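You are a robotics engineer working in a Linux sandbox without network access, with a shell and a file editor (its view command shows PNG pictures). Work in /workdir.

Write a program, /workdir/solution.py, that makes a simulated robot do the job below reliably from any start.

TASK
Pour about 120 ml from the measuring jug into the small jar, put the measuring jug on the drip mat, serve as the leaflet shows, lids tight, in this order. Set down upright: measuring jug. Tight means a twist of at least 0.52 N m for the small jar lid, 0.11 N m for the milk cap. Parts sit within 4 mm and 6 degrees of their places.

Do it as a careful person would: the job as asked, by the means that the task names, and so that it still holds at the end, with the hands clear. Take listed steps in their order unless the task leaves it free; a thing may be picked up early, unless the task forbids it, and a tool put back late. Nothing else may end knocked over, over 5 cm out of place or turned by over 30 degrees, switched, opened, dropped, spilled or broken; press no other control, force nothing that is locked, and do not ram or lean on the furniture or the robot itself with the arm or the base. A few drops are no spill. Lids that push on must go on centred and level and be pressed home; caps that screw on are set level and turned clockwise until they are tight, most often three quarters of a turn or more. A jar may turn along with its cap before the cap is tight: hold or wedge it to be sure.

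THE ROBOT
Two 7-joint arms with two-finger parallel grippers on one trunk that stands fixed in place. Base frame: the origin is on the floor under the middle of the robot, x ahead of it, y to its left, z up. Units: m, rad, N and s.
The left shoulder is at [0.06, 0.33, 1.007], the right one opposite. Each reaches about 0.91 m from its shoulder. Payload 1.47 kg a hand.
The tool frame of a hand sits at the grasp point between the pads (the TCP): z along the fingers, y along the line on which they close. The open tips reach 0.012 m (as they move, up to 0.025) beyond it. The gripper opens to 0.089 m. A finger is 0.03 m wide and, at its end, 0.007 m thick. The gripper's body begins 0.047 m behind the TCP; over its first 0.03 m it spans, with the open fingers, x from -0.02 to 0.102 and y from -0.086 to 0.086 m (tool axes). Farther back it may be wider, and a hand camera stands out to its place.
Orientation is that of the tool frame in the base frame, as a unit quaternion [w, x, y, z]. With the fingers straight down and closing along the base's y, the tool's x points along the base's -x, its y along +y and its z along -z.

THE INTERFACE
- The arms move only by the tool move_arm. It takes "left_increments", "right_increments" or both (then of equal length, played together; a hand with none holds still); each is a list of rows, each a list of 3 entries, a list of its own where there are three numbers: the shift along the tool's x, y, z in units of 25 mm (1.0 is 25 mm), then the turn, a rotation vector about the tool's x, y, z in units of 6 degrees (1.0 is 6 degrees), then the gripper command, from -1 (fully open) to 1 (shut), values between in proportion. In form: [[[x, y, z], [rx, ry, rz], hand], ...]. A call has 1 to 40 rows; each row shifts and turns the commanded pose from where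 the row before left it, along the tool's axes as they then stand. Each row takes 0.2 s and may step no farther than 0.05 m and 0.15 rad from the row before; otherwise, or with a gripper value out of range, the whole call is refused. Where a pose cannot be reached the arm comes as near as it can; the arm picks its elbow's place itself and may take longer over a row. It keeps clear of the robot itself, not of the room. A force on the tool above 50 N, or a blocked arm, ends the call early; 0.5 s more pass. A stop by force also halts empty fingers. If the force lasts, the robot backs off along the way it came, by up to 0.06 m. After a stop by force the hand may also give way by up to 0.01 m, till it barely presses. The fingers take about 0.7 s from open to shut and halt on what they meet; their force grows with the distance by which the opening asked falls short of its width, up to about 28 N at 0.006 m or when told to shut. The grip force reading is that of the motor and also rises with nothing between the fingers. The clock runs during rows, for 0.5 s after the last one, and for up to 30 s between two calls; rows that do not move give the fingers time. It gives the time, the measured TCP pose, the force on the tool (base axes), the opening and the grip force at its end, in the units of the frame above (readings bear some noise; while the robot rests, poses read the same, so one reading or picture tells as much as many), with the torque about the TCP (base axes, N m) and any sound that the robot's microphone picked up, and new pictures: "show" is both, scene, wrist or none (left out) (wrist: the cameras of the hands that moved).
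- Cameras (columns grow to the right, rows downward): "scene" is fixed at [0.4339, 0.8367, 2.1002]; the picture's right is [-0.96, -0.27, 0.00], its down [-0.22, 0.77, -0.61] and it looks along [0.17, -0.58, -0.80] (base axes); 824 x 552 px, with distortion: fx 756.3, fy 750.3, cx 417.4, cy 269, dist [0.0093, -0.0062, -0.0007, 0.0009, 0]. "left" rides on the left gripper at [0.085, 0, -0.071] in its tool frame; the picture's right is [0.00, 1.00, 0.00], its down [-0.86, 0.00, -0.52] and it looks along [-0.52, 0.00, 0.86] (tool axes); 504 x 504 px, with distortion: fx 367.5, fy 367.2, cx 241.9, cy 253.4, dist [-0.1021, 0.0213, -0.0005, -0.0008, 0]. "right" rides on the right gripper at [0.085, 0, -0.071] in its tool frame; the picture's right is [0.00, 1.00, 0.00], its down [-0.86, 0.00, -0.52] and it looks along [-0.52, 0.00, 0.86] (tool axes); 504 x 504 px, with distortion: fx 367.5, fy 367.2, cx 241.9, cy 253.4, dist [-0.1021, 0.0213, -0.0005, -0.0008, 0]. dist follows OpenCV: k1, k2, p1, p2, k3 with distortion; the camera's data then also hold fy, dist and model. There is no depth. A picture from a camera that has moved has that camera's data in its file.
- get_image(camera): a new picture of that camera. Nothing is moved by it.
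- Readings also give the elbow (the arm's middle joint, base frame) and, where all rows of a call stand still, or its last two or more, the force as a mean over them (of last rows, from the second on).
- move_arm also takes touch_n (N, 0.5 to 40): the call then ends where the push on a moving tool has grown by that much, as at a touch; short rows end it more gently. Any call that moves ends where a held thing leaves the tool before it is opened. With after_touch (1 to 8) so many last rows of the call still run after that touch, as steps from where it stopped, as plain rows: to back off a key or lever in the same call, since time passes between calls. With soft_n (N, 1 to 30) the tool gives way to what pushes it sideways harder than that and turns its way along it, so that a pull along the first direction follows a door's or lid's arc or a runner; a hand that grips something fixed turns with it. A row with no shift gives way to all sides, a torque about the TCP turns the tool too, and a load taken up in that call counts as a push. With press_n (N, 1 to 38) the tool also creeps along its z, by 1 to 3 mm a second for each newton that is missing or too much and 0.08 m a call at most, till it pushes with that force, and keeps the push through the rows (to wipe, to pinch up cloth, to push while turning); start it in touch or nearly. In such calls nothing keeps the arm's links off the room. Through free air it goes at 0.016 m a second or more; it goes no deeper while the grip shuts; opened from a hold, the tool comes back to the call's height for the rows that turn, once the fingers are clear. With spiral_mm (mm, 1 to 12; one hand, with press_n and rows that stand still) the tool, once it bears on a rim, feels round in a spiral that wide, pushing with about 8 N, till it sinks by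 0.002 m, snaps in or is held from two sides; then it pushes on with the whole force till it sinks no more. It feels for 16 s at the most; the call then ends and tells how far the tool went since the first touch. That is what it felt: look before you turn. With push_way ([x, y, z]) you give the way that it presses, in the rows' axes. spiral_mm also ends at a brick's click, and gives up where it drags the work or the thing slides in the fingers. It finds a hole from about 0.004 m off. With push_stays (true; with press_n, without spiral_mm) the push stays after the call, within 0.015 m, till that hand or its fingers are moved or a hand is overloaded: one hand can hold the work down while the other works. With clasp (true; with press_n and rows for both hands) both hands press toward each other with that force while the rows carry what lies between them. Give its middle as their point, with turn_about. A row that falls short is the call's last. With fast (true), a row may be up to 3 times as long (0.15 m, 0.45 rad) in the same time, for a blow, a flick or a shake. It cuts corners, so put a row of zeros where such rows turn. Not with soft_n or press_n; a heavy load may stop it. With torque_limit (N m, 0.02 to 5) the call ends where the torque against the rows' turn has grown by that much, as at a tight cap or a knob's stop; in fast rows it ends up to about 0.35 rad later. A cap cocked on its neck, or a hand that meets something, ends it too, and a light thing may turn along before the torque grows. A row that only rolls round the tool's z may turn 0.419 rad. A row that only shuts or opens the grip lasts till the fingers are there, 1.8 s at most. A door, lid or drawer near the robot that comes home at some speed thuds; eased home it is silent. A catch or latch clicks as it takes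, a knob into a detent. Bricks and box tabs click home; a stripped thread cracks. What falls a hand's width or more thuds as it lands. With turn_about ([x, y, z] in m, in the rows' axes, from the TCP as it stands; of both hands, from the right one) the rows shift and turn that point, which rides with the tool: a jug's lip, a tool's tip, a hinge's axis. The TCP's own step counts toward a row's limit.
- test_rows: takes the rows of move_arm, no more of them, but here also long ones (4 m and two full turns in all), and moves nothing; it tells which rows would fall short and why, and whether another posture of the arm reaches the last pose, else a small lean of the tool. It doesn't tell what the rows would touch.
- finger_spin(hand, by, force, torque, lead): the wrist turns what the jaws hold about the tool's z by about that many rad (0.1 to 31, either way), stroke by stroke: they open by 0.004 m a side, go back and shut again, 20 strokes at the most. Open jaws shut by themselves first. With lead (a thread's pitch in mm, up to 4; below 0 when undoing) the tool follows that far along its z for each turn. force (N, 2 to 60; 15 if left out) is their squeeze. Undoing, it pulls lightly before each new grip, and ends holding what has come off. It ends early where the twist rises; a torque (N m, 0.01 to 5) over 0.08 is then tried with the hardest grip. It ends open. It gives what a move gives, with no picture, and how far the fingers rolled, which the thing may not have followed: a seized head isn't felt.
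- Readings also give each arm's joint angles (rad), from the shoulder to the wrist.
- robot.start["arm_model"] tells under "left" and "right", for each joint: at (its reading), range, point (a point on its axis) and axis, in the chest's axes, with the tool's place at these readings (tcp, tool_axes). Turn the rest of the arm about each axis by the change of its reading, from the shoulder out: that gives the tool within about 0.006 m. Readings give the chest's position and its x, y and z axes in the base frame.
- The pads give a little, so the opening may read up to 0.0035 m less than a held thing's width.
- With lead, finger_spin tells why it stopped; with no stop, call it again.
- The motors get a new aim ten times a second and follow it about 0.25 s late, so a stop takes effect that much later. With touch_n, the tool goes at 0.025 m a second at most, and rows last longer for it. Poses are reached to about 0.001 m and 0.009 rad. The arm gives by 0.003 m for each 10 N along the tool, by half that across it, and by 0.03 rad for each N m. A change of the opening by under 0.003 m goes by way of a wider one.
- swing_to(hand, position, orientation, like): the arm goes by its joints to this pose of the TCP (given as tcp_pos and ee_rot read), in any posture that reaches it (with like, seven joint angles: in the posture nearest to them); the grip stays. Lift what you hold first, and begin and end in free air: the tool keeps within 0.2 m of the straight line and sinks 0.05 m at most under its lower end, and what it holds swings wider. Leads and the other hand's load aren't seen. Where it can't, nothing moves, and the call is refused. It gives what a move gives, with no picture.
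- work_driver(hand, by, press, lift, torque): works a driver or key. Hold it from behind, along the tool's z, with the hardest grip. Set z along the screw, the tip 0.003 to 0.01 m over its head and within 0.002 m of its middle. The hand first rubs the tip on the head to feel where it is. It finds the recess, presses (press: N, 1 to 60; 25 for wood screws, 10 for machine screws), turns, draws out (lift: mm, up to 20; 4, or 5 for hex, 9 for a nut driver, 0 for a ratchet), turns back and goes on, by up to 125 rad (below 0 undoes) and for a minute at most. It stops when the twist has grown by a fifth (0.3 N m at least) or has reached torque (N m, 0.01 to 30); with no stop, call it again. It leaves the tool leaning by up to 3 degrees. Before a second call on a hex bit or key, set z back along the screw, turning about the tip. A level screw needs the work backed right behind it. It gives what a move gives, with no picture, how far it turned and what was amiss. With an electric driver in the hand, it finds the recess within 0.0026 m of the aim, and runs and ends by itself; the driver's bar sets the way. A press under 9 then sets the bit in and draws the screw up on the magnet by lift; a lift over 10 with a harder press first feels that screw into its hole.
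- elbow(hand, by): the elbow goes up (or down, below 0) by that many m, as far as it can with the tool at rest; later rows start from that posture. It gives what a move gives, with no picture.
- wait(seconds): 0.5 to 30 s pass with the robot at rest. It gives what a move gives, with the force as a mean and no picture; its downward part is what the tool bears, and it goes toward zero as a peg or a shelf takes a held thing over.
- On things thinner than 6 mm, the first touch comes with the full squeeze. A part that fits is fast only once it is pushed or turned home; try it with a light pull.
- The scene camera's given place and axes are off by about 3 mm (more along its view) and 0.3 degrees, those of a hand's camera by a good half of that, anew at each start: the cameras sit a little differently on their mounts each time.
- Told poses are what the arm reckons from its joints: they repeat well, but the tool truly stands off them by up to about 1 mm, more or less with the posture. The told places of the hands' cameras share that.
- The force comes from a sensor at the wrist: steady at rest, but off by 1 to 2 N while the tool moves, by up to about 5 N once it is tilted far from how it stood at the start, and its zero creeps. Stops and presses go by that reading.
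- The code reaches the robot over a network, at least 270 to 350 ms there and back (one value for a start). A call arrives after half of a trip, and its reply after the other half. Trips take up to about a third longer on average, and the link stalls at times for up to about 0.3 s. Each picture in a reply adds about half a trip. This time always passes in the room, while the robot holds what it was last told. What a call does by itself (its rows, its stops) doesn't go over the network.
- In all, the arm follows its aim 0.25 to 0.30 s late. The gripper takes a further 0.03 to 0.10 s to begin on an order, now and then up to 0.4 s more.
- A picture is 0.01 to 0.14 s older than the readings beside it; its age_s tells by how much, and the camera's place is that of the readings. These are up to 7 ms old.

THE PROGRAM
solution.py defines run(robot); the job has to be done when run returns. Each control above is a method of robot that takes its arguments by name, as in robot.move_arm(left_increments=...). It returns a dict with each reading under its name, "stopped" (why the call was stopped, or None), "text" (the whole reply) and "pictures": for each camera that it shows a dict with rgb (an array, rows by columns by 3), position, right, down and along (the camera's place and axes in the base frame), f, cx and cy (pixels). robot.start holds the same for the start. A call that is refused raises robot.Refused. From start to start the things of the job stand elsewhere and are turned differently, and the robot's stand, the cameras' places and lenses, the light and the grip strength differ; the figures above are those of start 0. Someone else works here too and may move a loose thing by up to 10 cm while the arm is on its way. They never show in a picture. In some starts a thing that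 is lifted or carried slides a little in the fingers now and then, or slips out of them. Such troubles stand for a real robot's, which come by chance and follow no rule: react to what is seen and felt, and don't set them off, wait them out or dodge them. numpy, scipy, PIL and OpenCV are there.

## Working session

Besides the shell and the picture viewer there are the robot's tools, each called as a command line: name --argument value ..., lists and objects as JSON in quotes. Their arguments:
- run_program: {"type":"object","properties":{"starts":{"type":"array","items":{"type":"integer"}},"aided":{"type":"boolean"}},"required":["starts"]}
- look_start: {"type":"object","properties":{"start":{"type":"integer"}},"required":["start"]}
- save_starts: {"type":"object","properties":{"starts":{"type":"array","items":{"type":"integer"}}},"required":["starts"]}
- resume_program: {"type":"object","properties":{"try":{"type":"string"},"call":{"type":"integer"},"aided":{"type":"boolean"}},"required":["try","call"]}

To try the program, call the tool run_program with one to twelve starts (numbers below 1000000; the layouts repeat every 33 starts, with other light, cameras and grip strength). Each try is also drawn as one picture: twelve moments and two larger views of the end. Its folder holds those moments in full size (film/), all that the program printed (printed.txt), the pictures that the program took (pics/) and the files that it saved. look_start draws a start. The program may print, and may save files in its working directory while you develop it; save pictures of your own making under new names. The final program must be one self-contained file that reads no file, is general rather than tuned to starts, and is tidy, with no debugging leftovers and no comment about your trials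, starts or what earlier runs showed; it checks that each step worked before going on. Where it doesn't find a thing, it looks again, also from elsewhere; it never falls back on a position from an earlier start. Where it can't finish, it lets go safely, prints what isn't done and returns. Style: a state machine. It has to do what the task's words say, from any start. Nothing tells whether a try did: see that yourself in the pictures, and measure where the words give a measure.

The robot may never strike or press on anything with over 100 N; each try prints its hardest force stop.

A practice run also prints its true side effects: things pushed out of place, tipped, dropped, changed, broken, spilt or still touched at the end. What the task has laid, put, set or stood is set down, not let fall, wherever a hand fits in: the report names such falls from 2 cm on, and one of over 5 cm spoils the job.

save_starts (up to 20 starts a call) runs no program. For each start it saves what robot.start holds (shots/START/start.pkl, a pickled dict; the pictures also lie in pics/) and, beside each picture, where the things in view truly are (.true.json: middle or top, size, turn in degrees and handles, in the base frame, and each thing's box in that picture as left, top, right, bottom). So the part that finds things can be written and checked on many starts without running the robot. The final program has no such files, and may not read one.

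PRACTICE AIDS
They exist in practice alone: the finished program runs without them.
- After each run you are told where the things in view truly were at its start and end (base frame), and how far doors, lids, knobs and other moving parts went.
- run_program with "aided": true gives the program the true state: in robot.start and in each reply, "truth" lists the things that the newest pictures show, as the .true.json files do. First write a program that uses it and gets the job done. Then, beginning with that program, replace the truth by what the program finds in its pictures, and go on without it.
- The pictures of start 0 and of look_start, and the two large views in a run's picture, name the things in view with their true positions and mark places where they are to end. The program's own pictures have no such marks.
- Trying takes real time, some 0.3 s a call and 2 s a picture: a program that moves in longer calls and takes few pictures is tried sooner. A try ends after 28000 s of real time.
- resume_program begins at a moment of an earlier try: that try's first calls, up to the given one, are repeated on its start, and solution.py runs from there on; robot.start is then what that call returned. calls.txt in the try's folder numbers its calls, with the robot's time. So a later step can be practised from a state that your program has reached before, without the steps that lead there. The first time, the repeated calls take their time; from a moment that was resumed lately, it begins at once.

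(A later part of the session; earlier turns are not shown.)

```bash
cd /workdir; cat src/45_skills.py
```

```text
# ------------------------------------------------------------------------------------------------- skills

APPROACH, HOVER, HEADROOM = 0.06, 0.045, 0.165
CAMERA_PLACE, CAMERA_PITCH = np.array([0.085, 0, -0.071]), 31
# The points, as offsets from the board, at which the left and the right hand look to see the whole counter.
OVERVIEW = [[(0.15, 0.08), (-0.14, 0.0), (-0.13, 0.27)], [(0.14, -0.1), (-0.15, -0.1), (-0.14, -0.37)]]
# Where a part is tried, one after the other, round the place where its hole is seen.
FEELERS = np.vstack([0 * X, 0.001 * direction(np.arange(6) * 60), 0.002 * direction(np.arange(9) * 40)])


class Choice:
    """A planned way to pick a thing up."""

    def __init__(self, arm, grasp, plan, cost):
        self.arm, self.grasp, self.plan, self.cost = arm, grasp, plan, cost


def cheapest(options):
    return sorted(options, key=lambda option: option.cost)


def joined(outlines):
    return tuple(np.concatenate(part) for part in zip(*outlines))


def squeeze(arm, thing, grasp):
    arm.grip(0)
    if not -0.006 < arm.width - grasp.width < 0.004 or arm.width < grasp.width / 2:
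        raise Astray(thing, f"the fingers shut to {arm.width / MM:.0f} mm")


def reach_in(arm, thing, tool):
    """Moves the open fingers round a thing, feeling for anything in their way."""
    for force in 7, 12:
        if not arm.probe(tool, step=0.005, touch_n=force)["stopped"] or norm(origin(arm.pose) - origin(tool)) < 0.0025:
            return
    raise Astray(thing, "the fingers met something on their way")


class Astray(Setback):
    """A thing is not as it was believed to be, and has to be looked for."""

    def __init__(self, thing, sign):
        super().__init__(f"the {thing.name} is in doubt: {sign}")
        self.thing = thing


class Twist:
    """A hand at a lid, which it turns stroke by stroke about the vertical through its centre."""

    def __init__(self, arm, thing, plan, centre):
        self.arm, self.thing, self.grasp, self.centre = arm, thing, plan.grasp, centre
        self.sense, self.sweep = np.sign(plan.sweep), abs(plan.sweep)
        self.start = shifted(plan.stroke[1], centre - origin(plan.stroke[1] @ inverse(plan.grasp.tool)))
        self.idle = 0.0

    @property
    def angle(self):
        """How far the hand has come in this stroke."""
        return (self.sense * yaw_of(self.arm.pose @ inverse(self.start)) + 60) % 360 - 60

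    @property
    def resistance(self):
        """The torque against the turn."""
        lever = origin(self.arm.pose) - self.centre
        return -self.sense * (self.arm.reading("moment") + np.cross(lever, self.arm.reading("force")))[2] - self.idle

    def grip(self, rise=0.0):
        """Takes a new grip at the beginning of the stroke."""
        self.arm.grip(self.grasp.opening)
        self.arm.way_out = HOVER * Z
        if abs(self.angle) > 2:
            self.turn(-self.angle)
        reach_in(self.arm, self.thing, shifted(self.start, rise * Z))
        self.idle += self.resistance
        squeeze(self.arm, self.thing, self.grasp)

    def turn(self, angle, pace=8, lead=0.0, **options):
        """Turns by pace degrees a row and rises by lead a turn; tells whether the turn was stopped."""
        arm, count = self.arm, int(np.ceil(abs(angle) / pace))
        up = arm.pose[2, :3]
        if "press_n" in options:
            options["push_way"] = (-up).tolist()
        row = [(up * angle / count * lead / 360 / 0.025).tolist(), (up * self.sense * angle / count / 6).tolist(),
               arm.command()]
        pivot = apply(inverse(arm.pose), np.append(self.centre[:2], arm.pose[2, 3]))
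        return bool(arm.play([row] * count, turn_about=pivot.tolist(), **options)["stopped"])

    def leave(self):
        self.arm.grip(self.grasp.opening)
        self.arm.withdraw()


class Skills:
    """Looking, picking, placing and screwing. Each skill checks its outcome and raises Setback if it is amiss."""

    def __init__(self, robot):
        self.robot = robot
        readings = dict(robot.start)
        self.left, self.right = self.arms = [Arm(robot, name, readings) for name in ("left", "right")]
        self.left.other, self.right.other = self.right, self.left
        self.eyes = Eyes(robot, self.arms)
        self.room = None
        self.rests = {arm: self.rest_posture(arm.model) for arm in self.arms}

    def holding(self, thing):
        return next((arm for arm in self.arms if arm.held is thing), None)

    # Getting about

    @staticmethod
    def rest_posture(model):
        """The posture in which an arm waits beside the robot."""
        postures = model.solve(tool_pose((0.2, 0.62 * model.side, 1.22), 50 * model.side, 90)[None])[0]
        return postures[np.argmin(model.strain(postures) + abs(postures[:, [2, 4]]).sum(1))]

    def resting(self, arm):
        """The outline of an arm once it has made room."""
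        return arm.outline() if arm.held else arm.outline(self.rests[arm], hand_balls([OPEN]))

    def travel(self, arm, posture):
        upright = None
        if arm.held and lean_of(arm.pose @ arm.hold) < 15 and lean_of(arm.model.tool(posture) @ arm.hold) < 15:
            upright = (arm.hold[:3, 2], 22 if arm.held in (JUG, JAR) else 50)
        return arm.travel(posture, self.room.blocks(), upright)

    def park(self, arm):
        if not arm.held and abs(arm.posture - self.rests[arm]).max() > 0.25 and not self.travel(arm, self.rests[arm]):
            raise Setback(f"the {arm.name} arm found no way back")

    def go(self, arm, plans, purpose):
        """Takes the arm to the beginning of the first plan that it can get to."""
        for plan in plans[:6]:
            if self.travel(arm, plan.first):
                arm.check_grip()
                return plan
        raise Setback(f"the {arm.name} arm found no way to {purpose}")

    # Looking

    def view_plans(self, arm, point, distance, slope, heading, other):
        """Plans that give the hand's camera a clear view of a point, down by slope and along heading if it can."""
        target = frame(-CAMERA_PLACE - distance * spin(-np.radians(CAMERA_PITCH) * Y) @ Z)
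        tools, costs = [], []
        for way, extra in itertools.product(ALL_ROUND, (0, -slope / 4, 12)):
            tools += [tool_pose(point, way, slope + extra - CAMERA_PITCH) @ target,
                      tool_pose(point, way + 180, 180 - slope - extra - CAMERA_PITCH) @ target]
            costs += 2 * [abs(extra) / 12 + (0 if heading is None else abs(wrap(way - heading)) / 30)]
        tools = np.array(tools)
        sights = point + (apply(tools, CAMERA_PLACE) - point)[:, None] * np.linspace(1, -0.6, 33)[:, None]
        subjects = [thing for thing in THINGS if thing.pose is not None and norm((thing.middle - point)[:2]) < 0.02]
        blocked = np.minimum(distance_to(self.room.clutter(*subjects, *FLAT), sights),
                             distance_to_balls(*other, sights)) < 0.02
        costs += 4 * blocked[:, :18].any(1) + 1.0 * blocked[:, 22:].any(1)
        return arm.rate(tools[:, None], hand_balls([OPEN]), self.room.blocks(), costs, other, breadth=30)

    def look_at(self, point, distance, slope, turn=None, arms=None):
        """A picture of a point by the free hand that suits best, turned so far from the view out of its shoulder."""
        options = []
        for arm in (arm for arm in arms or self.arms if not arm.held):
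            heading = None if turn is None else heading_of(point - arm.model.shoulder) + turn
            plans = self.view_plans(arm, point, distance, slope, heading, self.resting(arm.other))
            if plans:
                options.append((plans[0].cost + 3 * norm(point - arm.model.shoulder), arm, plans))
        if not options:
            raise Setback("there is no viewpoint within reach")
        _, arm, plans = min(options, key=lambda option: option[0])
        self.park(arm.other)
        self.go(arm, plans, "a viewpoint")
        arm.grip(OPEN)
        return self.eyes.shoot(arm)

    def overview(self, turn=None):
        """Pictures of the whole counter."""
        return [self.look_at(self.room.centre + (x, y, 0), 0.36, 58, turn, [arm])
                for arm, points in zip(self.arms, OVERVIEW) if not arm.held for x, y in points]

    def locate(self, thing, glimpsed=False):
        """Looks for a thing round its last place, then everywhere, and from several sides till there is no doubt."""
        pictures, point = [], thing.middle
        for turn in -30, 40, -80, 85, 0, -120:
            self.room.headroom = 0.0 if glimpsed else HEADROOM
            distance, slope = (0.19 + thing.extent * 0.8, 46) if glimpsed else (0.36, 58)
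            pictures.append(self.look_at(point, distance, slope, turn))
            match = self.eyes.find(thing, pictures[-4:], point)
            if match and match.quality > SURE and match.handle_seen and len(pictures) > 1 and glimpsed:
                thing.move_to(match.pose)
                return
            if len(pictures) == 3 and not (match and match.quality > SURE):
                self.room.headroom = HEADROOM
                match = self.eyes.find(thing, self.overview(30)) or match
            glimpsed = match is not None
            if match:
                thing.move_to(match.pose)
                point = thing.middle
        raise Astray(thing, "it was not found")

    def sight(self, thing, *pictures):
        """Brings a thing's pose up to date from close pictures."""
        before = thing.pose
        match = self.eyes.track(thing, pictures, before)
        if match.lines < 0.25:
            raise Astray(thing, "it is not seen in its place")
        if match.lines < 0.45 and thing not in FLAT:
            rival = self.eyes.find(thing, pictures, thing.middle)
            if rival and rival.lines > match.lines + 0.1 and norm(origin(rival.pose) - origin(match.pose)) > 0.01:
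                raise Astray(thing, "it seems to be elsewhere")
        thing.move_to(match.pose)
        if norm(origin(match.pose) - origin(before)) > 0.01 or norm(turn_between(before, match.pose)) > 0.3:
            raise Astray(thing, "it has moved")

    # Picking and placing

    def grasp_plans(self, arm, poses, options, blocks):
        """Plans to come with one of some grasps to a thing at one of some poses and lift it, the best first."""
        pairs = [(grasp, pose) for grasp in options for pose in poses if abs(pose[2] @ grasp.tool[:, 1]) < 0.14]
        if not pairs:
            return []
        tools = np.array([pose @ grasp.tool for grasp, pose in pairs])
        plans = arm.rate(np.stack([backed(tools, APPROACH), tools, shifted(tools, HOVER * Z)], 1),
                         hand_balls([options[0].opening, options[0].width]), blocks,
                         [grasp.cost / 2 for grasp, _ in pairs], self.resting(arm.other), breadth=100)
        for plan in plans:
            plan.grasp, plan.pose = pairs[plan.index]
        return plans

    def choices(self, thing, options, targets, but=()):
        """Ways to pick a thing up so that it can be put at one of the targets, the best first."""
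        blocks, found = self.room.blocks(thing, *but), []
        for arm in self.arms:
            picks = {plan.grasp: plan for plan in self.grasp_plans(arm, thing.alike([thing.pose]), options, blocks)[::-1]}
            places = {plan.grasp: plan for plan in self.grasp_plans(arm, thing.alike(targets), list(picks), blocks)[::-1]}
            found += [Choice(arm, grasp, picks[grasp], picks[grasp].cost + place.cost
                             + 0.3 * abs(picks[grasp].last - place.last).max()) for grasp, place in places.items()]
        return cheapest(found)

    def close_on(self, arm, thing, grasp, tool):
        """From the beginning of a stroke: has a last look at a thing, moves in and shuts the fingers on it."""
        arm.grip(grasp.opening)
        aim = inverse(thing.pose) @ tool
        self.sight(thing, self.eyes.shoot(arm))
        tool = thing.pose @ aim
        arm.move(backed(tool, 0.045))
        arm.way_out = -APPROACH * tool[:3, 2]
        reach_in(arm, thing, tool)
        squeeze(arm, thing, grasp)

    def pick(self, thing, choices):
        """Picks a thing up in the first of the ways that an arm can get to; returns that arm."""
        for choice in choices[:6]:
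            arm = choice.arm
            self.park(arm.other)
            if self.travel(arm, choice.plan.first):
                self.close_on(arm, thing, choice.grasp, choice.plan.stroke[1])
                self.lift(arm, thing, choice.grasp)
                return arm
        raise Setback(f"no hand can get at the {thing.name}")

    def lift(self, arm, thing, grasp):
        arm.held, arm.hold, arm.grasp = thing, inverse(arm.pose) @ thing.pose, grasp
        arm.hold[1, 3] = 0
        thing.pose = thing.base = None
        arm.way_out = HOVER * Z
        arm.withdraw()
        arm.check_grip()

    def look_in_hand(self, arm):
        """Sees how the held thing sits in the fingers; returns the picture."""
        picture = self.eyes.shoot(arm)
        arm.check_grip()
        arm.hold = self.eyes.in_hand(arm, picture)
        return picture

    @staticmethod
    def lower(arm, goal):
        """Lowers the tool until what it holds bears on something; tells how far above the goal that is."""
        for _ in range(4):
            before = arm.pose[2, 3]
            reply = arm.probe(shifted(arm.pose, (goal[2, 3] - 0.005 - before) * Z), step=0.002, touch_n=4)
            short = arm.pose[2, 3] - goal[2, 3]
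            if not reply["stopped"] or short < 0.001 or before - arm.pose[2, 3] < 0.001:
                break
        arm.check_grip()
        return short

    def release(self, arm, base=None):
        """Lets go of what the hand holds, draws back and sees that the thing stays."""
        thing, pose = arm.held, arm.pose @ arm.hold
        arm.grip(arm.grasp.opening)
        if lean_of(pose) < 15:
            pose = frame(origin(pose), yaw_of(pose))
        if base is BOARD:
            pose[2, 3] = COUNTER + PLACES[thing][1][2, 3]
        elif base in (None, MAT):
            pose[2, 3] = floor_under(origin(pose), thing) + (lean_of(pose) > 45) * thing.radius
        thing.pose, thing.base = pose, base
        arm.held, arm.way_out = None, -APPROACH * arm.pose[:3, 2]
        arm.withdraw()
        self.sight(thing, self.eyes.shoot(arm))

    def hover(self, arm, targets, base):
        """Brings the held thing over one of the targets; returns that target as seen from there."""
        thing, tool = arm.held, inverse(arm.hold)
        targets = np.array([target for target in thing.alike(targets) if abs(target[2] @ tool[:, 1]) < 0.2])
        tools = shifted(targets.reshape(-1, 4, 4) @ tool, 0.002 * Z)
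        plans = arm.rate(np.stack([shifted(tools, HOVER * Z), tools, backed(tools, APPROACH)], 1),
                         hand_balls([arm.grasp.opening, arm.grasp.width]), self.room.blocks(base not in FLAT and base))
        target = targets[self.go(arm, plans, f"put the {thing.name} down").index]
        picture = self.look_in_hand(arm)
        if base:
            place = inverse(base.pose) @ target
            self.sight(base, picture)
            target = base.pose @ place
        return target

    def set_down(self, arm, targets, base=None):
        """Puts the held thing down at one of the targets."""
        goal = self.hover(arm, targets, base) @ inverse(arm.hold)
        arm.way_out = HOVER * Z
        arm.move(shifted(goal, 0.012 * Z), step=0.01)
        if self.lower(arm, goal) > 0.01:
            raise Setback(f"the {arm.held.name} met something on its way down")
        self.release(arm, base)

    def insert(self, arm):
        """Lowers the held part into its place in the leaflet's picture, and keeps hold of it."""
        part = arm.held
        base, place = PLACES[part]
        target = self.hover(arm, [base.pose @ place], base)
        depth = base.height - place[2, 3]
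        arm.way_out = HOVER * Z
        arm.move(shifted(target @ inverse(arm.hold), (depth + 0.008) * Z), step=0.008)
        self.sight(base, self.look_in_hand(arm))
        goal = shifted(arm.pose, origin(base.pose @ place) - origin(arm.pose @ arm.hold))
        for offset in FEELERS:
            above = shifted(goal, offset + (depth + 0.003) * Z)
            for _ in range(3):
                if norm((origin(arm.pose) - origin(above))[:2]) > 0.0002:
                    arm.move(above, step=0.004)
            if self.lower(arm, goal) < (depth + PROUD.get(part, 0)) / 2:
                return
            arm.move(above, step=0.004)
        raise Setback(f"the {part.name} did not go into its place")

    def bare_spots(self, thing, near, count):
        """Spots where a thing can be put down for a while."""
        return self.room.free_spots(thing.radius + 0.025, near, [(self.left.model.shoulder, 0.63)], thing)[:count]

    @staticmethod
    def grasps_of(part):
        return GRASPS[part] if part.upright else (FLIPPED if lean_of(part.pose) > 120 else FALLEN).get(part, [])

    def rearrange(self, part):
        """Stands a part on a bare spot; one that is upside down is only laid on its side, which is half of the way."""
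        poses = [frame()]
        if lean_of(part.pose) > 120:
            lying = turned(frame((part.radius + 0.005) * Z), X, 90) @ frame(-part.height / 2 * Z)
            poses = [frame(yaw=side + yaw) @ lying for side in (90, -90) for yaw in spaced(45, 15)]
        for count in 3, 12:
            targets = [frame(spot) @ pose for spot in self.bare_spots(part, part.middle, count) for pose in poses]
            choices = self.choices(part, self.grasps_of(part), targets)
            if choices:
                break
        self.set_down(self.pick(part, choices), targets)

    def fetch(self, part):
        """Picks a part up so that it can go to its place, after rearranging it if need be; returns the arm."""
        base, place = PLACES[part]
        for _ in range(3):
            if part.upright or part in SOCKETS:
                choices = self.choices(part, self.grasps_of(part), [base.pose @ place], [base not in FLAT and base])
                if choices or part in SOCKETS:
                    return self.pick(part, choices)
            self.rearrange(part)
        raise Setback(f"no hand can take the {part.name} to its place")

    # Screwing

    def twist_plans(self, arm, lid, centre, sense, other):
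        """Plans to grip a lid and turn it (sense 1: anticlockwise) as far as the arm can in one go."""
        options = list(itertools.product(TWISTS[lid], ALL_ROUND))
        seat = frame(centre - lid.height / 2 * Z)
        blocks = self.room.blocks(lid, PLACES[lid][0], lid is LID and CLOSED_JAR)
        found = []
        for sweep, cost in ((200, 0), (120, 0.5), (70, 1.5), (35, 4)):
            if found and found[0].cost < cost + 1:
                break
            strokes = [[seat @ frame(yaw=yaw + sense * angle) @ grasp.tool for angle in np.linspace(0, sweep, 6)]
                       for grasp, yaw in options]
            plans = arm.rate([[shifted(stroke[0], HOVER * Z)] + stroke for stroke in strokes],
                             hand_balls([TWISTS[lid][0].opening]), blocks,
                             [grasp.cost + cost for grasp, _ in options], other, breadth=40)
            for plan in plans:
                plan.arm, plan.grasp, plan.sweep = arm, options[plan.index][0], sense * sweep
            found = cheapest(found + plans)
        return found

    def come_to_twist(self, thing, sense, holder=None):
        """Brings a hand over a lid, or over the closed jar, ready to turn it."""
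        lid = CAP if thing is CAP else LID
        top = (thing.height - lid.height / 2) * Z
        if holder:
            plans = self.twist_plans(holder.other, lid, apply(thing.pose, top), sense, None)
        else:
            plans = cheapest(plan for arm in self.arms for plan in
                             self.twist_plans(arm, lid, apply(thing.pose, top), sense, self.resting(arm.other)))
        if not plans:
            raise Setback(f"no hand can turn the {lid.name}")
        arm = plans[0].arm
        if not holder:
            self.park(arm.other)
        plan = self.go(arm, [plan for plan in plans if plan.arm is arm], f"the {lid.name}")
        arm.grip(plan.grasp.opening)
        self.sight(thing, self.eyes.shoot(arm))
        twist = Twist(arm, thing, plan, apply(thing.pose, top))
        arm.move(shifted(twist.start, 0.03 * Z))
        return twist

    def hold_plans(self, jar, sense, yaws):
        """Ways to hold the jar by its handle, pointing one of some ways, while the other hand turns the lid."""
        place, options = origin(jar), list(itertools.product(JAR_BY_HANDLE, yaws))
        tools = [frame(place, yaw) @ grasp.tool for grasp, yaw in options]
        costs = [grasp.cost + np.sqrt(abs(wrap(yaw - yaw_of(jar)))) / 10 for grasp, yaw in options]
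        blocks = self.room.blocks(CLOSED_JAR) + [post(place, 0.055, place[2] + 0.135, place[2] + 0.4)]
        hand = hand_balls([JAR_BY_HANDLE[0].opening, JAR_BY_HANDLE[0].width])
        found = []
        for arm in self.right, self.left:
            for plan in arm.rate([[backed(tool, APPROACH), tool] for tool in tools], hand, blocks, costs,
                                 self.resting(arm.other))[:6]:
                if found and found[0].cost < plan.cost + 3:
                    break
                holding = arm.outline(plan.last, hand_balls([JAR_BY_HANDLE[0].width]))
                twists = self.twist_plans(arm.other, LID, place + 0.098 * Z, sense, holding)
                if twists:
                    plan.arm, (plan.grasp, plan.yaw) = arm, options[plan.index]
                    plan.cost += twists[0].cost
                    found = cheapest(found + [plan])
        return found

    def turn_jar(self, yaw):
        """Turns the closed jar on the spot, by its lid, until the handle points along yaw."""
        before = CLOSED_JAR.pose
        angle = wrap(yaw - yaw_of(before))
        twist = self.come_to_twist(CLOSED_JAR, np.sign(angle))
        before = CLOSED_JAR.pose
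        remaining = (twist.sense * (yaw - yaw_of(before)) + 30) % 360 - 30
        while abs(remaining) > 1:
            twist.grip(0.004)
            twist.turn(min(remaining, twist.sweep))
            CLOSED_JAR.pose = turned(CLOSED_JAR.pose, Z, twist.sense * min(remaining, twist.sweep))
            remaining -= min(remaining, twist.sweep)
        twist.leave()
        self.locate(CLOSED_JAR, glimpsed=True)

    def hold_jar(self, sense):
        """One hand takes the closed jar by its handle, after it has been turned toward that hand; returns that arm."""
        jar = CLOSED_JAR
        arcs = [np.linspace(0, turn, 30) + yaw_of(jar.pose) for turn in spaced(165, 15)]
        yaws = [arc[-1] for arc in arcs if arc[0] == arc[-1] or distance_to(
            self.room.clutter(jar, *FLAT), origin(jar.pose) + 0.02 * Z + 0.055 * direction(arc)).min() > 0.012]
        plans = self.hold_plans(jar.pose, sense, yaws)
        if plans and abs(wrap(plans[0].yaw - yaw_of(jar.pose))) > 1:
            self.turn_jar(plans[0].yaw)
            plans = self.hold_plans(jar.pose, sense, [yaw_of(jar.pose)])
        if not plans:
            raise Setback("two hands cannot get at the jar")
        arm = plans[0].arm
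        self.park(arm.other)
        plan = self.go(arm, [plan for plan in plans if plan.arm is arm and plan.yaw == plans[0].yaw], "the jar's handle")
        self.close_on(arm, jar, plan.grasp, plan.stroke[1])
        return arm
```

```bash
cd /workdir; cat src/50_job.py
```

```text
# ------------------------------------------------------------------------------------------------ the job

PORTION = 120
SPOUT = np.array([-0.051, 0, 0.122])
# The spout's way while the jug tips: the tilt, how far it stays short of the jar's axis, its height over the rim.
POUR_PATH = np.array([(0, 0.045, 0.06), (30, 0.026, 0.045), (55, 0.011, 0.024), (70, 0.007, 0.016), (88, 0.006, 0.012)])
# How many ml the jug gives for one more degree, at some tilts.
YIELD = ((70, 74, 78, 84), (10, 7, 4.5, 3))
# The torques that the closures are given, well above those that count as tight.
LID_TORQUE, CAP_TORQUE = 0.72, 0.17
RETRIES = 6


def pouring(jar, heading, tilt):
    """The jug's pose when it is tipped toward heading over a jar that stands at a point."""
    short, height = (np.interp(tilt, POUR_PATH[:, 0], POUR_PATH[:, k]) for k in (1, 2))
    lip = frame(jar + (JAR.height + height) * Z - short * direction(heading), heading + 180)
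    return turned(lip, lip[:3, 1], -tilt) @ frame(-SPOUT)


class Job(Skills):
    """The state machine. Each state does one step, checks it, and names the next state."""

    def __init__(self, robot):
        super().__init__(robot)
        self.undone = ["pouring", "jug on the mat"] + [part.name for part in PLACES]
        self.doubts = []
        self.poured, self.tilt = 0.0, 46.0

    def run(self):
        state, entries, setbacks = self.survey, Counter(), 0
        while state and entries[state] <= RETRIES:
            entries[state] += 1
            try:
                if setbacks:
                    self.recover(setbacks)
                state, setbacks = state(), 0
            except (Setback, self.robot.Refused) as setback:
                print(f"{state.__name__}: {setback}")
                setbacks += 1
                if isinstance(setback, Astray) and setback.thing not in self.doubts:
                    self.doubts.append(setback.thing)
        self.stand_down()
        print("Not done: " + ", ".join(self.undone) if self.undone else "The order is served.")

    def done(self, step):
        self.undone = [other for other in self.undone if other != step]

    # Setbacks

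    def free_hands(self):
        """Gets both hands clear; a thing that is still held stays in its hand."""
        for arm in self.arms:
            try:
                arm.check_grip()
            except Setback:
                arm.held.pose = frame(origin(arm.pose @ arm.hold) * (1, 1, 0) + COUNTER * Z)
                self.doubts.append(arm.held)
                arm.held = None
            if not arm.held and arm.opening == 0:
                arm.grip(min(arm.width + 0.02, OPEN))
        for arm in self.arms:
            arm.withdraw()

    def recover(self, setbacks):
        """Finds what is in doubt; when setbacks keep coming, looks over the whole counter again."""
        self.free_hands()
        if setbacks % 3 == 0 and not self.doubts and MAT.pose is not None:
            self.room.headroom = HEADROOM
            pictures = self.overview()
            for thing in (thing for thing in THINGS if thing.pose is not None):
                match = self.eyes.track(thing, pictures, thing.pose)
                if match.length > 100 and (match.quality < LIKELY or norm(origin(match.pose) - origin(thing.pose)) > 0.005):
                    self.doubts.append(thing)
        while self.doubts:
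            self.locate(self.doubts[0])
            self.doubts.pop(0)
        if self.room:
            self.room.headroom = 0.0

    def put_aside(self, arm):
        yaws = ALL_ROUND if arm.held in HANDLES else (0,)
        self.set_down(arm, [frame(spot, yaw) for spot in self.bare_spots(arm.held, origin(arm.pose), 8) for yaw in yaws
                            if self.has_room(arm.held, frame(spot, yaw))])

    def stand_down(self):
        """Puts down whatever is still held and takes the hands away."""
        for arm in self.arms if self.room else ():
            self.room.headroom = 0.0
            try:
                self.free_hands()
                if arm.held:
                    self.put_aside(arm)
                self.park(arm)
            except (Setback, self.robot.Refused) as setback:
                print(f"standing down: {setback}")

    def has_room(self, thing, pose):
        """Whether a vessel's handle would be clear of other things."""
        return thing not in HANDLES or distance_to(self.room.clutter(thing), apply(pose, (0.06, 0, 0.025))) > 0.025

    # Getting ready to pour

    def survey(self):
        """Finds the board, by which the room is known, and then everything else."""
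        eyes = self.eyes
        pictures = [eyes.shoot(arm) for arm in self.arms]
        if not self.room:
            board = eyes.find(BOARD, pictures + [eyes.shoot()])
            if not board:
                for arm in self.arms:
                    arm.move(shifted(arm.pose, (0.0, 0.04 * arm.model.side, 0.01)))
                raise Setback("the serving board is not in sight")
            BOARD.pose = board.pose
            self.room = eyes.room = Room(origin(BOARD.pose))
        self.room.headroom = HEADROOM
        pictures += self.overview()
        unsure = []
        for thing in (thing for thing in THINGS if thing not in (JAR, LID)):
            match = eyes.find(thing, pictures)
            if not match and thing is not COLLAR:
                pictures = pictures[:8] + self.overview(self.left.random.uniform(-60, 60))
                match = eyes.find(thing, pictures)
                if not match:
                    raise Setback(f"the {thing.name} is not in sight")
            thing.pose, thing.base = match and match.pose, HOLDER if thing in SOCKETS else None
            if thing is MAT:
                eyes.correct_aims(pictures, FLAT)
            if thing is not COLLAR and not (match.quality > SURE and match.handle_seen and thing.upright):
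                unsure.append(thing)
        for thing in sorted(unsure, key=lambda thing: thing.pose[1, 3]):
            self.locate(thing, glimpsed=True)
        self.room.headroom = 0.0
        return self.stage_jar

    def pour_plans(self, arm, spot, hold, near=None):
        """Plans to tip the jug over a jar at a spot."""
        strokes = [[pouring(spot, heading, tilt) @ inverse(hold) for tilt in POUR_PATH[:, 0]] for heading in ALL_ROUND]
        hand = np.concatenate([hand_balls([JUG_BY_HANDLE[0].width]), JUG.balls(hold)])
        plans = arm.rate(strokes, hand, self.room.blocks(JUG, JAR, CLOSED_JAR), 0.0, self.resting(arm.other), near)
        for plan in plans:
            plan.space = joined(arm.outline(posture, hand) for posture in np.linspace(plan.first, plan.last, 4))
        return plans

    def watched_pour(self, arm, spot, hold, heading=None):
        """The best plan to pour that the other hand can watch from the side, with the plans for that; or None."""
        for plan in self.pour_plans(arm, spot, hold)[:5]:
            plan.views = self.view_plans(arm.other, spot + 0.055 * Z, 0.22, 20, heading, plan.space)
            if plan.views:
                return plan
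        return None

    def stage_jar(self):
        """Stands the jar where two hands can open it and the jug can be tipped over it."""
        jar = CLOSED_JAR if LID.pose is None else JAR
        if self.holding(jar):
            self.put_aside(self.holding(jar))
        within = [(self.left.model.shoulder, 0.575), (self.right.model.shoulder, 0.86)]
        found = []
        for number, spot in enumerate(self.room.free_spots(0.048, origin(jar.pose), within, jar)[:14]):
            targets = [frame(spot, yaw) for yaw in ALL_ROUND if self.has_room(jar, frame(spot, yaw))]
            pour = targets and self.watched_pour(self.left, spot, inverse(JUG_BY_HANDLE[1].tool))
            holds = pour and self.hold_plans(frame(spot, -90), 1, [yaw_of(target) for target in targets])
            for options, extra in (([frame(spot, holds[0].yaw)], 0), (targets, 2)) if holds else ():
                choices = self.choices(jar, GRASPS[jar], options)
                if choices:
                    found.append((pour.cost + holds[0].cost + choices[0].cost + extra, options, choices))
                    break
            found.sort(key=lambda option: option[0])
            if found and found[0][0] < 9 + 1.5 * number:
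                break
        if not found:
            raise Setback("there is no room to open the jar")
        _, targets, choices = found[0]
        self.set_down(self.pick(jar, choices), targets)
        return self.open_jar if jar is CLOSED_JAR else self.take_jug

    def open_jar(self):
        """One hand holds the jar by its handle; the other undoes the lid until a light pull lifts it."""
        if CLOSED_JAR.pose is None:
            return self.lay_lid_aside
        holder = self.hold_jar(1)
        twist = self.come_to_twist(CLOSED_JAR, 1, holder)
        arm, loosened = twist.arm, 0
        for _ in range(4 + int(500 / twist.sweep)):
            rise = min(loosened, 300) / 360 * 0.004
            twist.grip(rise + 0.0095 if loosened else 0.0)
            if loosened:
                twist.turn(twist.sweep, lead=0.003)
            else:
                twist.turn(min(twist.sweep, 80), pace=4)
            if twist.resistance < 0.3:
                loosened += twist.angle
            hold = inverse(arm.pose) @ frame(twist.centre + (rise - LID.height / 2) * Z)
            if loosened > 200 and not arm.probe(shifted(arm.pose, 0.012 * Z), step=0.002, touch_n=4)["stopped"]:
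                JAR.pose, LID.pose, CLOSED_JAR.pose = CLOSED_JAR.pose, arm.pose @ hold, None
                self.lift(arm, LID, twist.grasp)
                holder.grip(JAR_BY_HANDLE[0].opening)
                holder.withdraw()
                self.sight(JAR, self.eyes.shoot(holder))
                return self.lay_lid_aside
        raise Astray(CLOSED_JAR, "its lid does not come off")

    def lay_lid_aside(self):
        arm = self.holding(LID)
        if arm:
            self.park(arm.other)
            spots = self.room.free_spots(0.05, BOARD.middle + (-0.2, 0.15, 0), [(arm.model.shoulder, 0.63)])
            self.set_down(arm, [frame(spot) for spot in spots if norm(spot - origin(JAR.pose)) > 0.15][:3])
        return self.take_jug

    @staticmethod
    def on_mat():
        return [MAT.pose @ frame(MAT_FLOOR * Z, yaw) for yaw in ALL_ROUND]

    def take_jug(self):
        """Takes the jug by its handle; if that points the wrong way, the jug is first stood elsewhere."""
        if self.holding(JUG):
            self.put_aside(self.holding(JUG))
        pours = {(arm, grasp): self.pour_plans(arm, origin(JAR.pose), inverse(grasp.tool))
                 for arm in self.arms for grasp in JUG_BY_HANDLE}
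        if not any(pours.values()):
            return self.stage_jar
        choices = [choice for choice in self.choices(JUG, JUG_BY_HANDLE, self.on_mat()) if pours[choice.arm, choice.grasp]]
        if choices:
            self.pick(JUG, sorted(choices, key=lambda choice: choice.cost + pours[choice.arm, choice.grasp][0].cost))
            return self.pour
        spots = self.room.free_spots(0.055, origin(JUG.pose), [(self.left.model.shoulder, 0.85)], JUG)[:25]
        poses = [frame(spot, yaw) for spot in spots for yaw in ALL_ROUND if self.has_room(JUG, frame(spot, yaw))]
        targets = [plan.pose for (arm, grasp), plans in pours.items() if plans
                   for plan in self.grasp_plans(arm, poses, [grasp], self.room.blocks(JUG)) if plan.cost < 4]
        choices = cheapest(self.choices(JUG, JUG_BY_HANDLE, targets) + self.choices(JUG, JUG_BY_BODY, targets))
        self.set_down(self.pick(JUG, choices), targets)
        return self.take_jug

    # Pouring

    def pour(self):
        """Tips the jug little by little while the other hand's camera reads the level in the jar."""
        arm = self.holding(JUG)
        plan = arm and self.watched_pour(arm, origin(JAR.pose), arm.hold)
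        if not plan:
            return self.take_jug
        self.park(arm.other)
        self.go(arm, [plan], "the jar")
        self.go(arm.other, plan.views, "watch the jar")
        arm.other.grip(OPEN)
        from_above, from_the_side = self.look_in_hand(arm), self.eyes.shoot(arm.other)
        self.sight(JAR, from_the_side)
        backdrop = np.maximum(self.eyes.surfaces(from_the_side), 0) * (abs(FILLINGS - self.poured) > 10)

        def tipped(tilts):
            return [pouring(origin(JAR.pose), ALL_ROUND[plan.index], tilt) @ inverse(arm.hold) for tilt in tilts]

        def read_level(seconds, most):
            arm.call("wait", seconds=seconds)
            clarity = (self.eyes.surfaces(self.eyes.shoot(arm.other)) - backdrop) * (FILLINGS < most)
            if clarity.max() > 0.15:
                self.poured = FILLINGS[np.argmax(clarity)]
            elif self.poured > 30 or self.tilt > 73:
                raise Setback("the level in the jar cannot be seen")

        try:
            arm.move(*tipped([0, 30, min(self.tilt, 55), self.tilt]), turn=0.07)
            while self.poured < PORTION - 3 and self.tilt < POUR_PATH[-1, 0]:
                step = np.clip(0.8 * (PORTION - self.poured) / np.interp(self.tilt, *YIELD), 0.5, 4)
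                self.tilt += step
                arm.move(*tipped([self.tilt]), turn=0.012)
                read_level(1.0 + 3.0 * (self.poured > 0), self.poured + 12 * step + 25)
                if self.poured >= PORTION - 3:
                    read_level(5.0, self.poured + 10)
        finally:
            arm.move(*tipped([tilt for tilt in POUR_PATH[::-1, 0] if tilt <= lean_of(arm.pose @ arm.hold)]), turn=0.09)
        if abs(self.poured - PORTION) < 12:
            self.done("pouring")
        return self.put_jug_on_mat

    def put_jug_on_mat(self):
        if self.holding(JUG) or norm(origin(JUG.pose) - origin(MAT.pose)) > 0.015:
            arm = self.holding(JUG) or self.pick(JUG, self.choices(JUG, JUG_BY_HANDLE, self.on_mat())
                                                 or self.choices(JUG, JUG_BY_BODY, self.on_mat()))
            self.park(arm.other)
            self.set_down(arm, self.on_mat(), MAT)
            return self.put_jug_on_mat
        self.done("jug on the mat")
        return self.seat_jar

    # Serving

    @staticmethod
    def in_place(part):
        base, place = PLACES[part]
        return part.pose is not None and part.upright and norm(
            (origin(part.pose) - origin(base.pose @ place)) * (1, 1, 0.4)) < 0.0045

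    def seat(self, part):
        """Brings a part to its place and lets go of it there, unless it is there already."""
        if not self.in_place(part):
            arm = self.holding(part) or self.fetch(part)
            self.park(arm.other)
            self.insert(arm)
            self.release(arm, PLACES[part][0])
            if not self.in_place(part):
                raise Astray(part, "it does not sit in its place")

    def seat_jar(self):
        self.seat(JAR)
        return self.fit_lid

    def wind(self, lid, snug, most):
        """Winds a lid down, pressing so that its vessel stays put, until it is snug; the hand keeps hold of it."""
        twist = self.come_to_twist(lid, -1)
        wound = 0
        while wound < most:
            twist.grip(-min(wound / 360 * 0.003, PROUD[lid]))
            stopped = twist.turn(twist.sweep, press_n=12, torque_limit=snug)
            wound += max(twist.angle, 20)
            if stopped and twist.resistance > 0.6 * snug:
                break
        base, place = PLACES[lid]
        lid.pose = frame(np.append(twist.centre[:2], (base.pose @ place)[2, 3]))
        return twist

    def fit_lid(self):
        self.seat(LID)
        self.wind(LID, 0.12, 450).leave()
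        CLOSED_JAR.pose, CLOSED_JAR.base, JAR.pose, LID.pose = JAR.pose, BOARD, None, None
        return self.tighten_lid

    def tighten_lid(self):
        """One hand holds the jar by its handle while the other turns the lid until the wrist feels it tight."""
        self.locate(CLOSED_JAR, glimpsed=True)
        holder = self.hold_jar(-1)
        twist = self.come_to_twist(CLOSED_JAR, -1, holder)
        for _ in range(2 + int(300 / twist.sweep)):
            twist.grip()
            twist.turn(twist.sweep - 8, pace=2, torque_limit=0.8 * LID_TORQUE)
            while twist.resistance < LID_TORQUE and twist.angle < twist.sweep - 3:
                twist.turn(3, pace=1.5)
            if twist.resistance >= LID_TORQUE:
                twist.leave()
                holder.grip(JAR_BY_HANDLE[0].opening)
                holder.withdraw()
                self.done(LID.name)
                return self.face_handle
        raise Astray(CLOSED_JAR, "its lid does not get tight")

    def face_handle(self):
        """Turns the jar until its handle points as in the leaflet."""
        self.locate(CLOSED_JAR, glimpsed=True)
        for _ in range(3):
            yaw = yaw_of(BOARD.pose @ PLACES[JAR][1])
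            if abs(wrap(yaw - yaw_of(CLOSED_JAR.pose))) < 2.5:
                self.done(JAR.name)
                return self.seat_bottle
            self.turn_jar(yaw)
        raise Setback("the jar's handle does not point the right way")

    def seat_bottle(self):
        self.seat(BOTTLE)
        self.done(BOTTLE.name)
        return self.fit_cap

    def fit_cap(self):
        """Screws the cap on; a firm push wedges the bottle in its recess while the cap is made tight."""
        self.seat(CAP)
        twist = self.wind(CAP, 0.08, 750)
        torques = []
        for share in 0.75, 0.85, 0.92, 1.0:
            twist.grip(-0.003)
            push = min(share * float(twist.arm.reading("grasp_force")), 36)
            for _ in range(3):
                twist.turn(min(twist.sweep / 3, 15), pace=2.5, press_n=push, push_stays=True)
                torques.append(twist.resistance)
            twist.arm.move(shifted(twist.arm.pose, 0.0003 * push * Z), step=0.003)
            if np.mean(torques[-2:]) > CAP_TORQUE:
                break
        twist.leave()
        self.sight(CAP, self.eyes.shoot(twist.arm))
        self.done(CAP.name)
        return self.seat_vial

    def seat_vial(self):
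        self.seat(VIAL)
        self.done(VIAL.name)
        return self.fit_cork

    def fit_cork(self):
        """Sets the cork in the vial and presses it home with the shut finger tips."""
        self.seat(CORK)
        top = apply(CORK.pose, CORK.height * Z)
        options = list(itertools.product(ALL_ROUND, (90, 80, 70)))
        tools = np.array([shifted(backed(tool_pose(top, heading, pitch), tip_reach(0)), 0.012 * np.cos(np.radians(pitch)) * Z)
                          for heading, pitch in options])
        for arm in sorted(self.arms, key=lambda arm: norm(origin(arm.pose) - top)):
            plans = arm.rate(np.stack([shifted(tools, HOVER * Z), shifted(tools, -0.01 * Z)], 1), hand_balls([0, 0.04]),
                             self.room.blocks(CORK, VIAL), [(90 - pitch) / 5 for _, pitch in options],
                             self.resting(arm.other))
            if plans:
                break
        self.park(arm.other)
        tool = tools[self.go(arm, plans, "the cork").index]
        arm.grip(0)
        arm.way_out = HOVER * Z
        arm.move(shifted(tool, 0.008 * Z))
        self.lower(arm, tool)
        arm.stay(8, press_n=32, push_way=(-arm.pose[2, :3]).tolist())
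        arm.withdraw()
        arm.grip(0.05)
        CORK.pose = VIAL.pose @ PLACES[CORK][1]
        self.sight(CORK, self.eyes.shoot(arm))
        self.done(CORK.name)
        return self.seat_straw

    def seat_straw(self):
        self.seat(STRAW)
        self.done(STRAW.name)
        return self.seat_stirrer

    def seat_stirrer(self):
        self.seat(STIRRER)
        self.done(STIRRER.name)
        return self.seat_tag

    def seat_tag(self):
        self.seat(TAG)
        self.done(TAG.name)
        return None


def run(robot):
    Job(robot).run()
```

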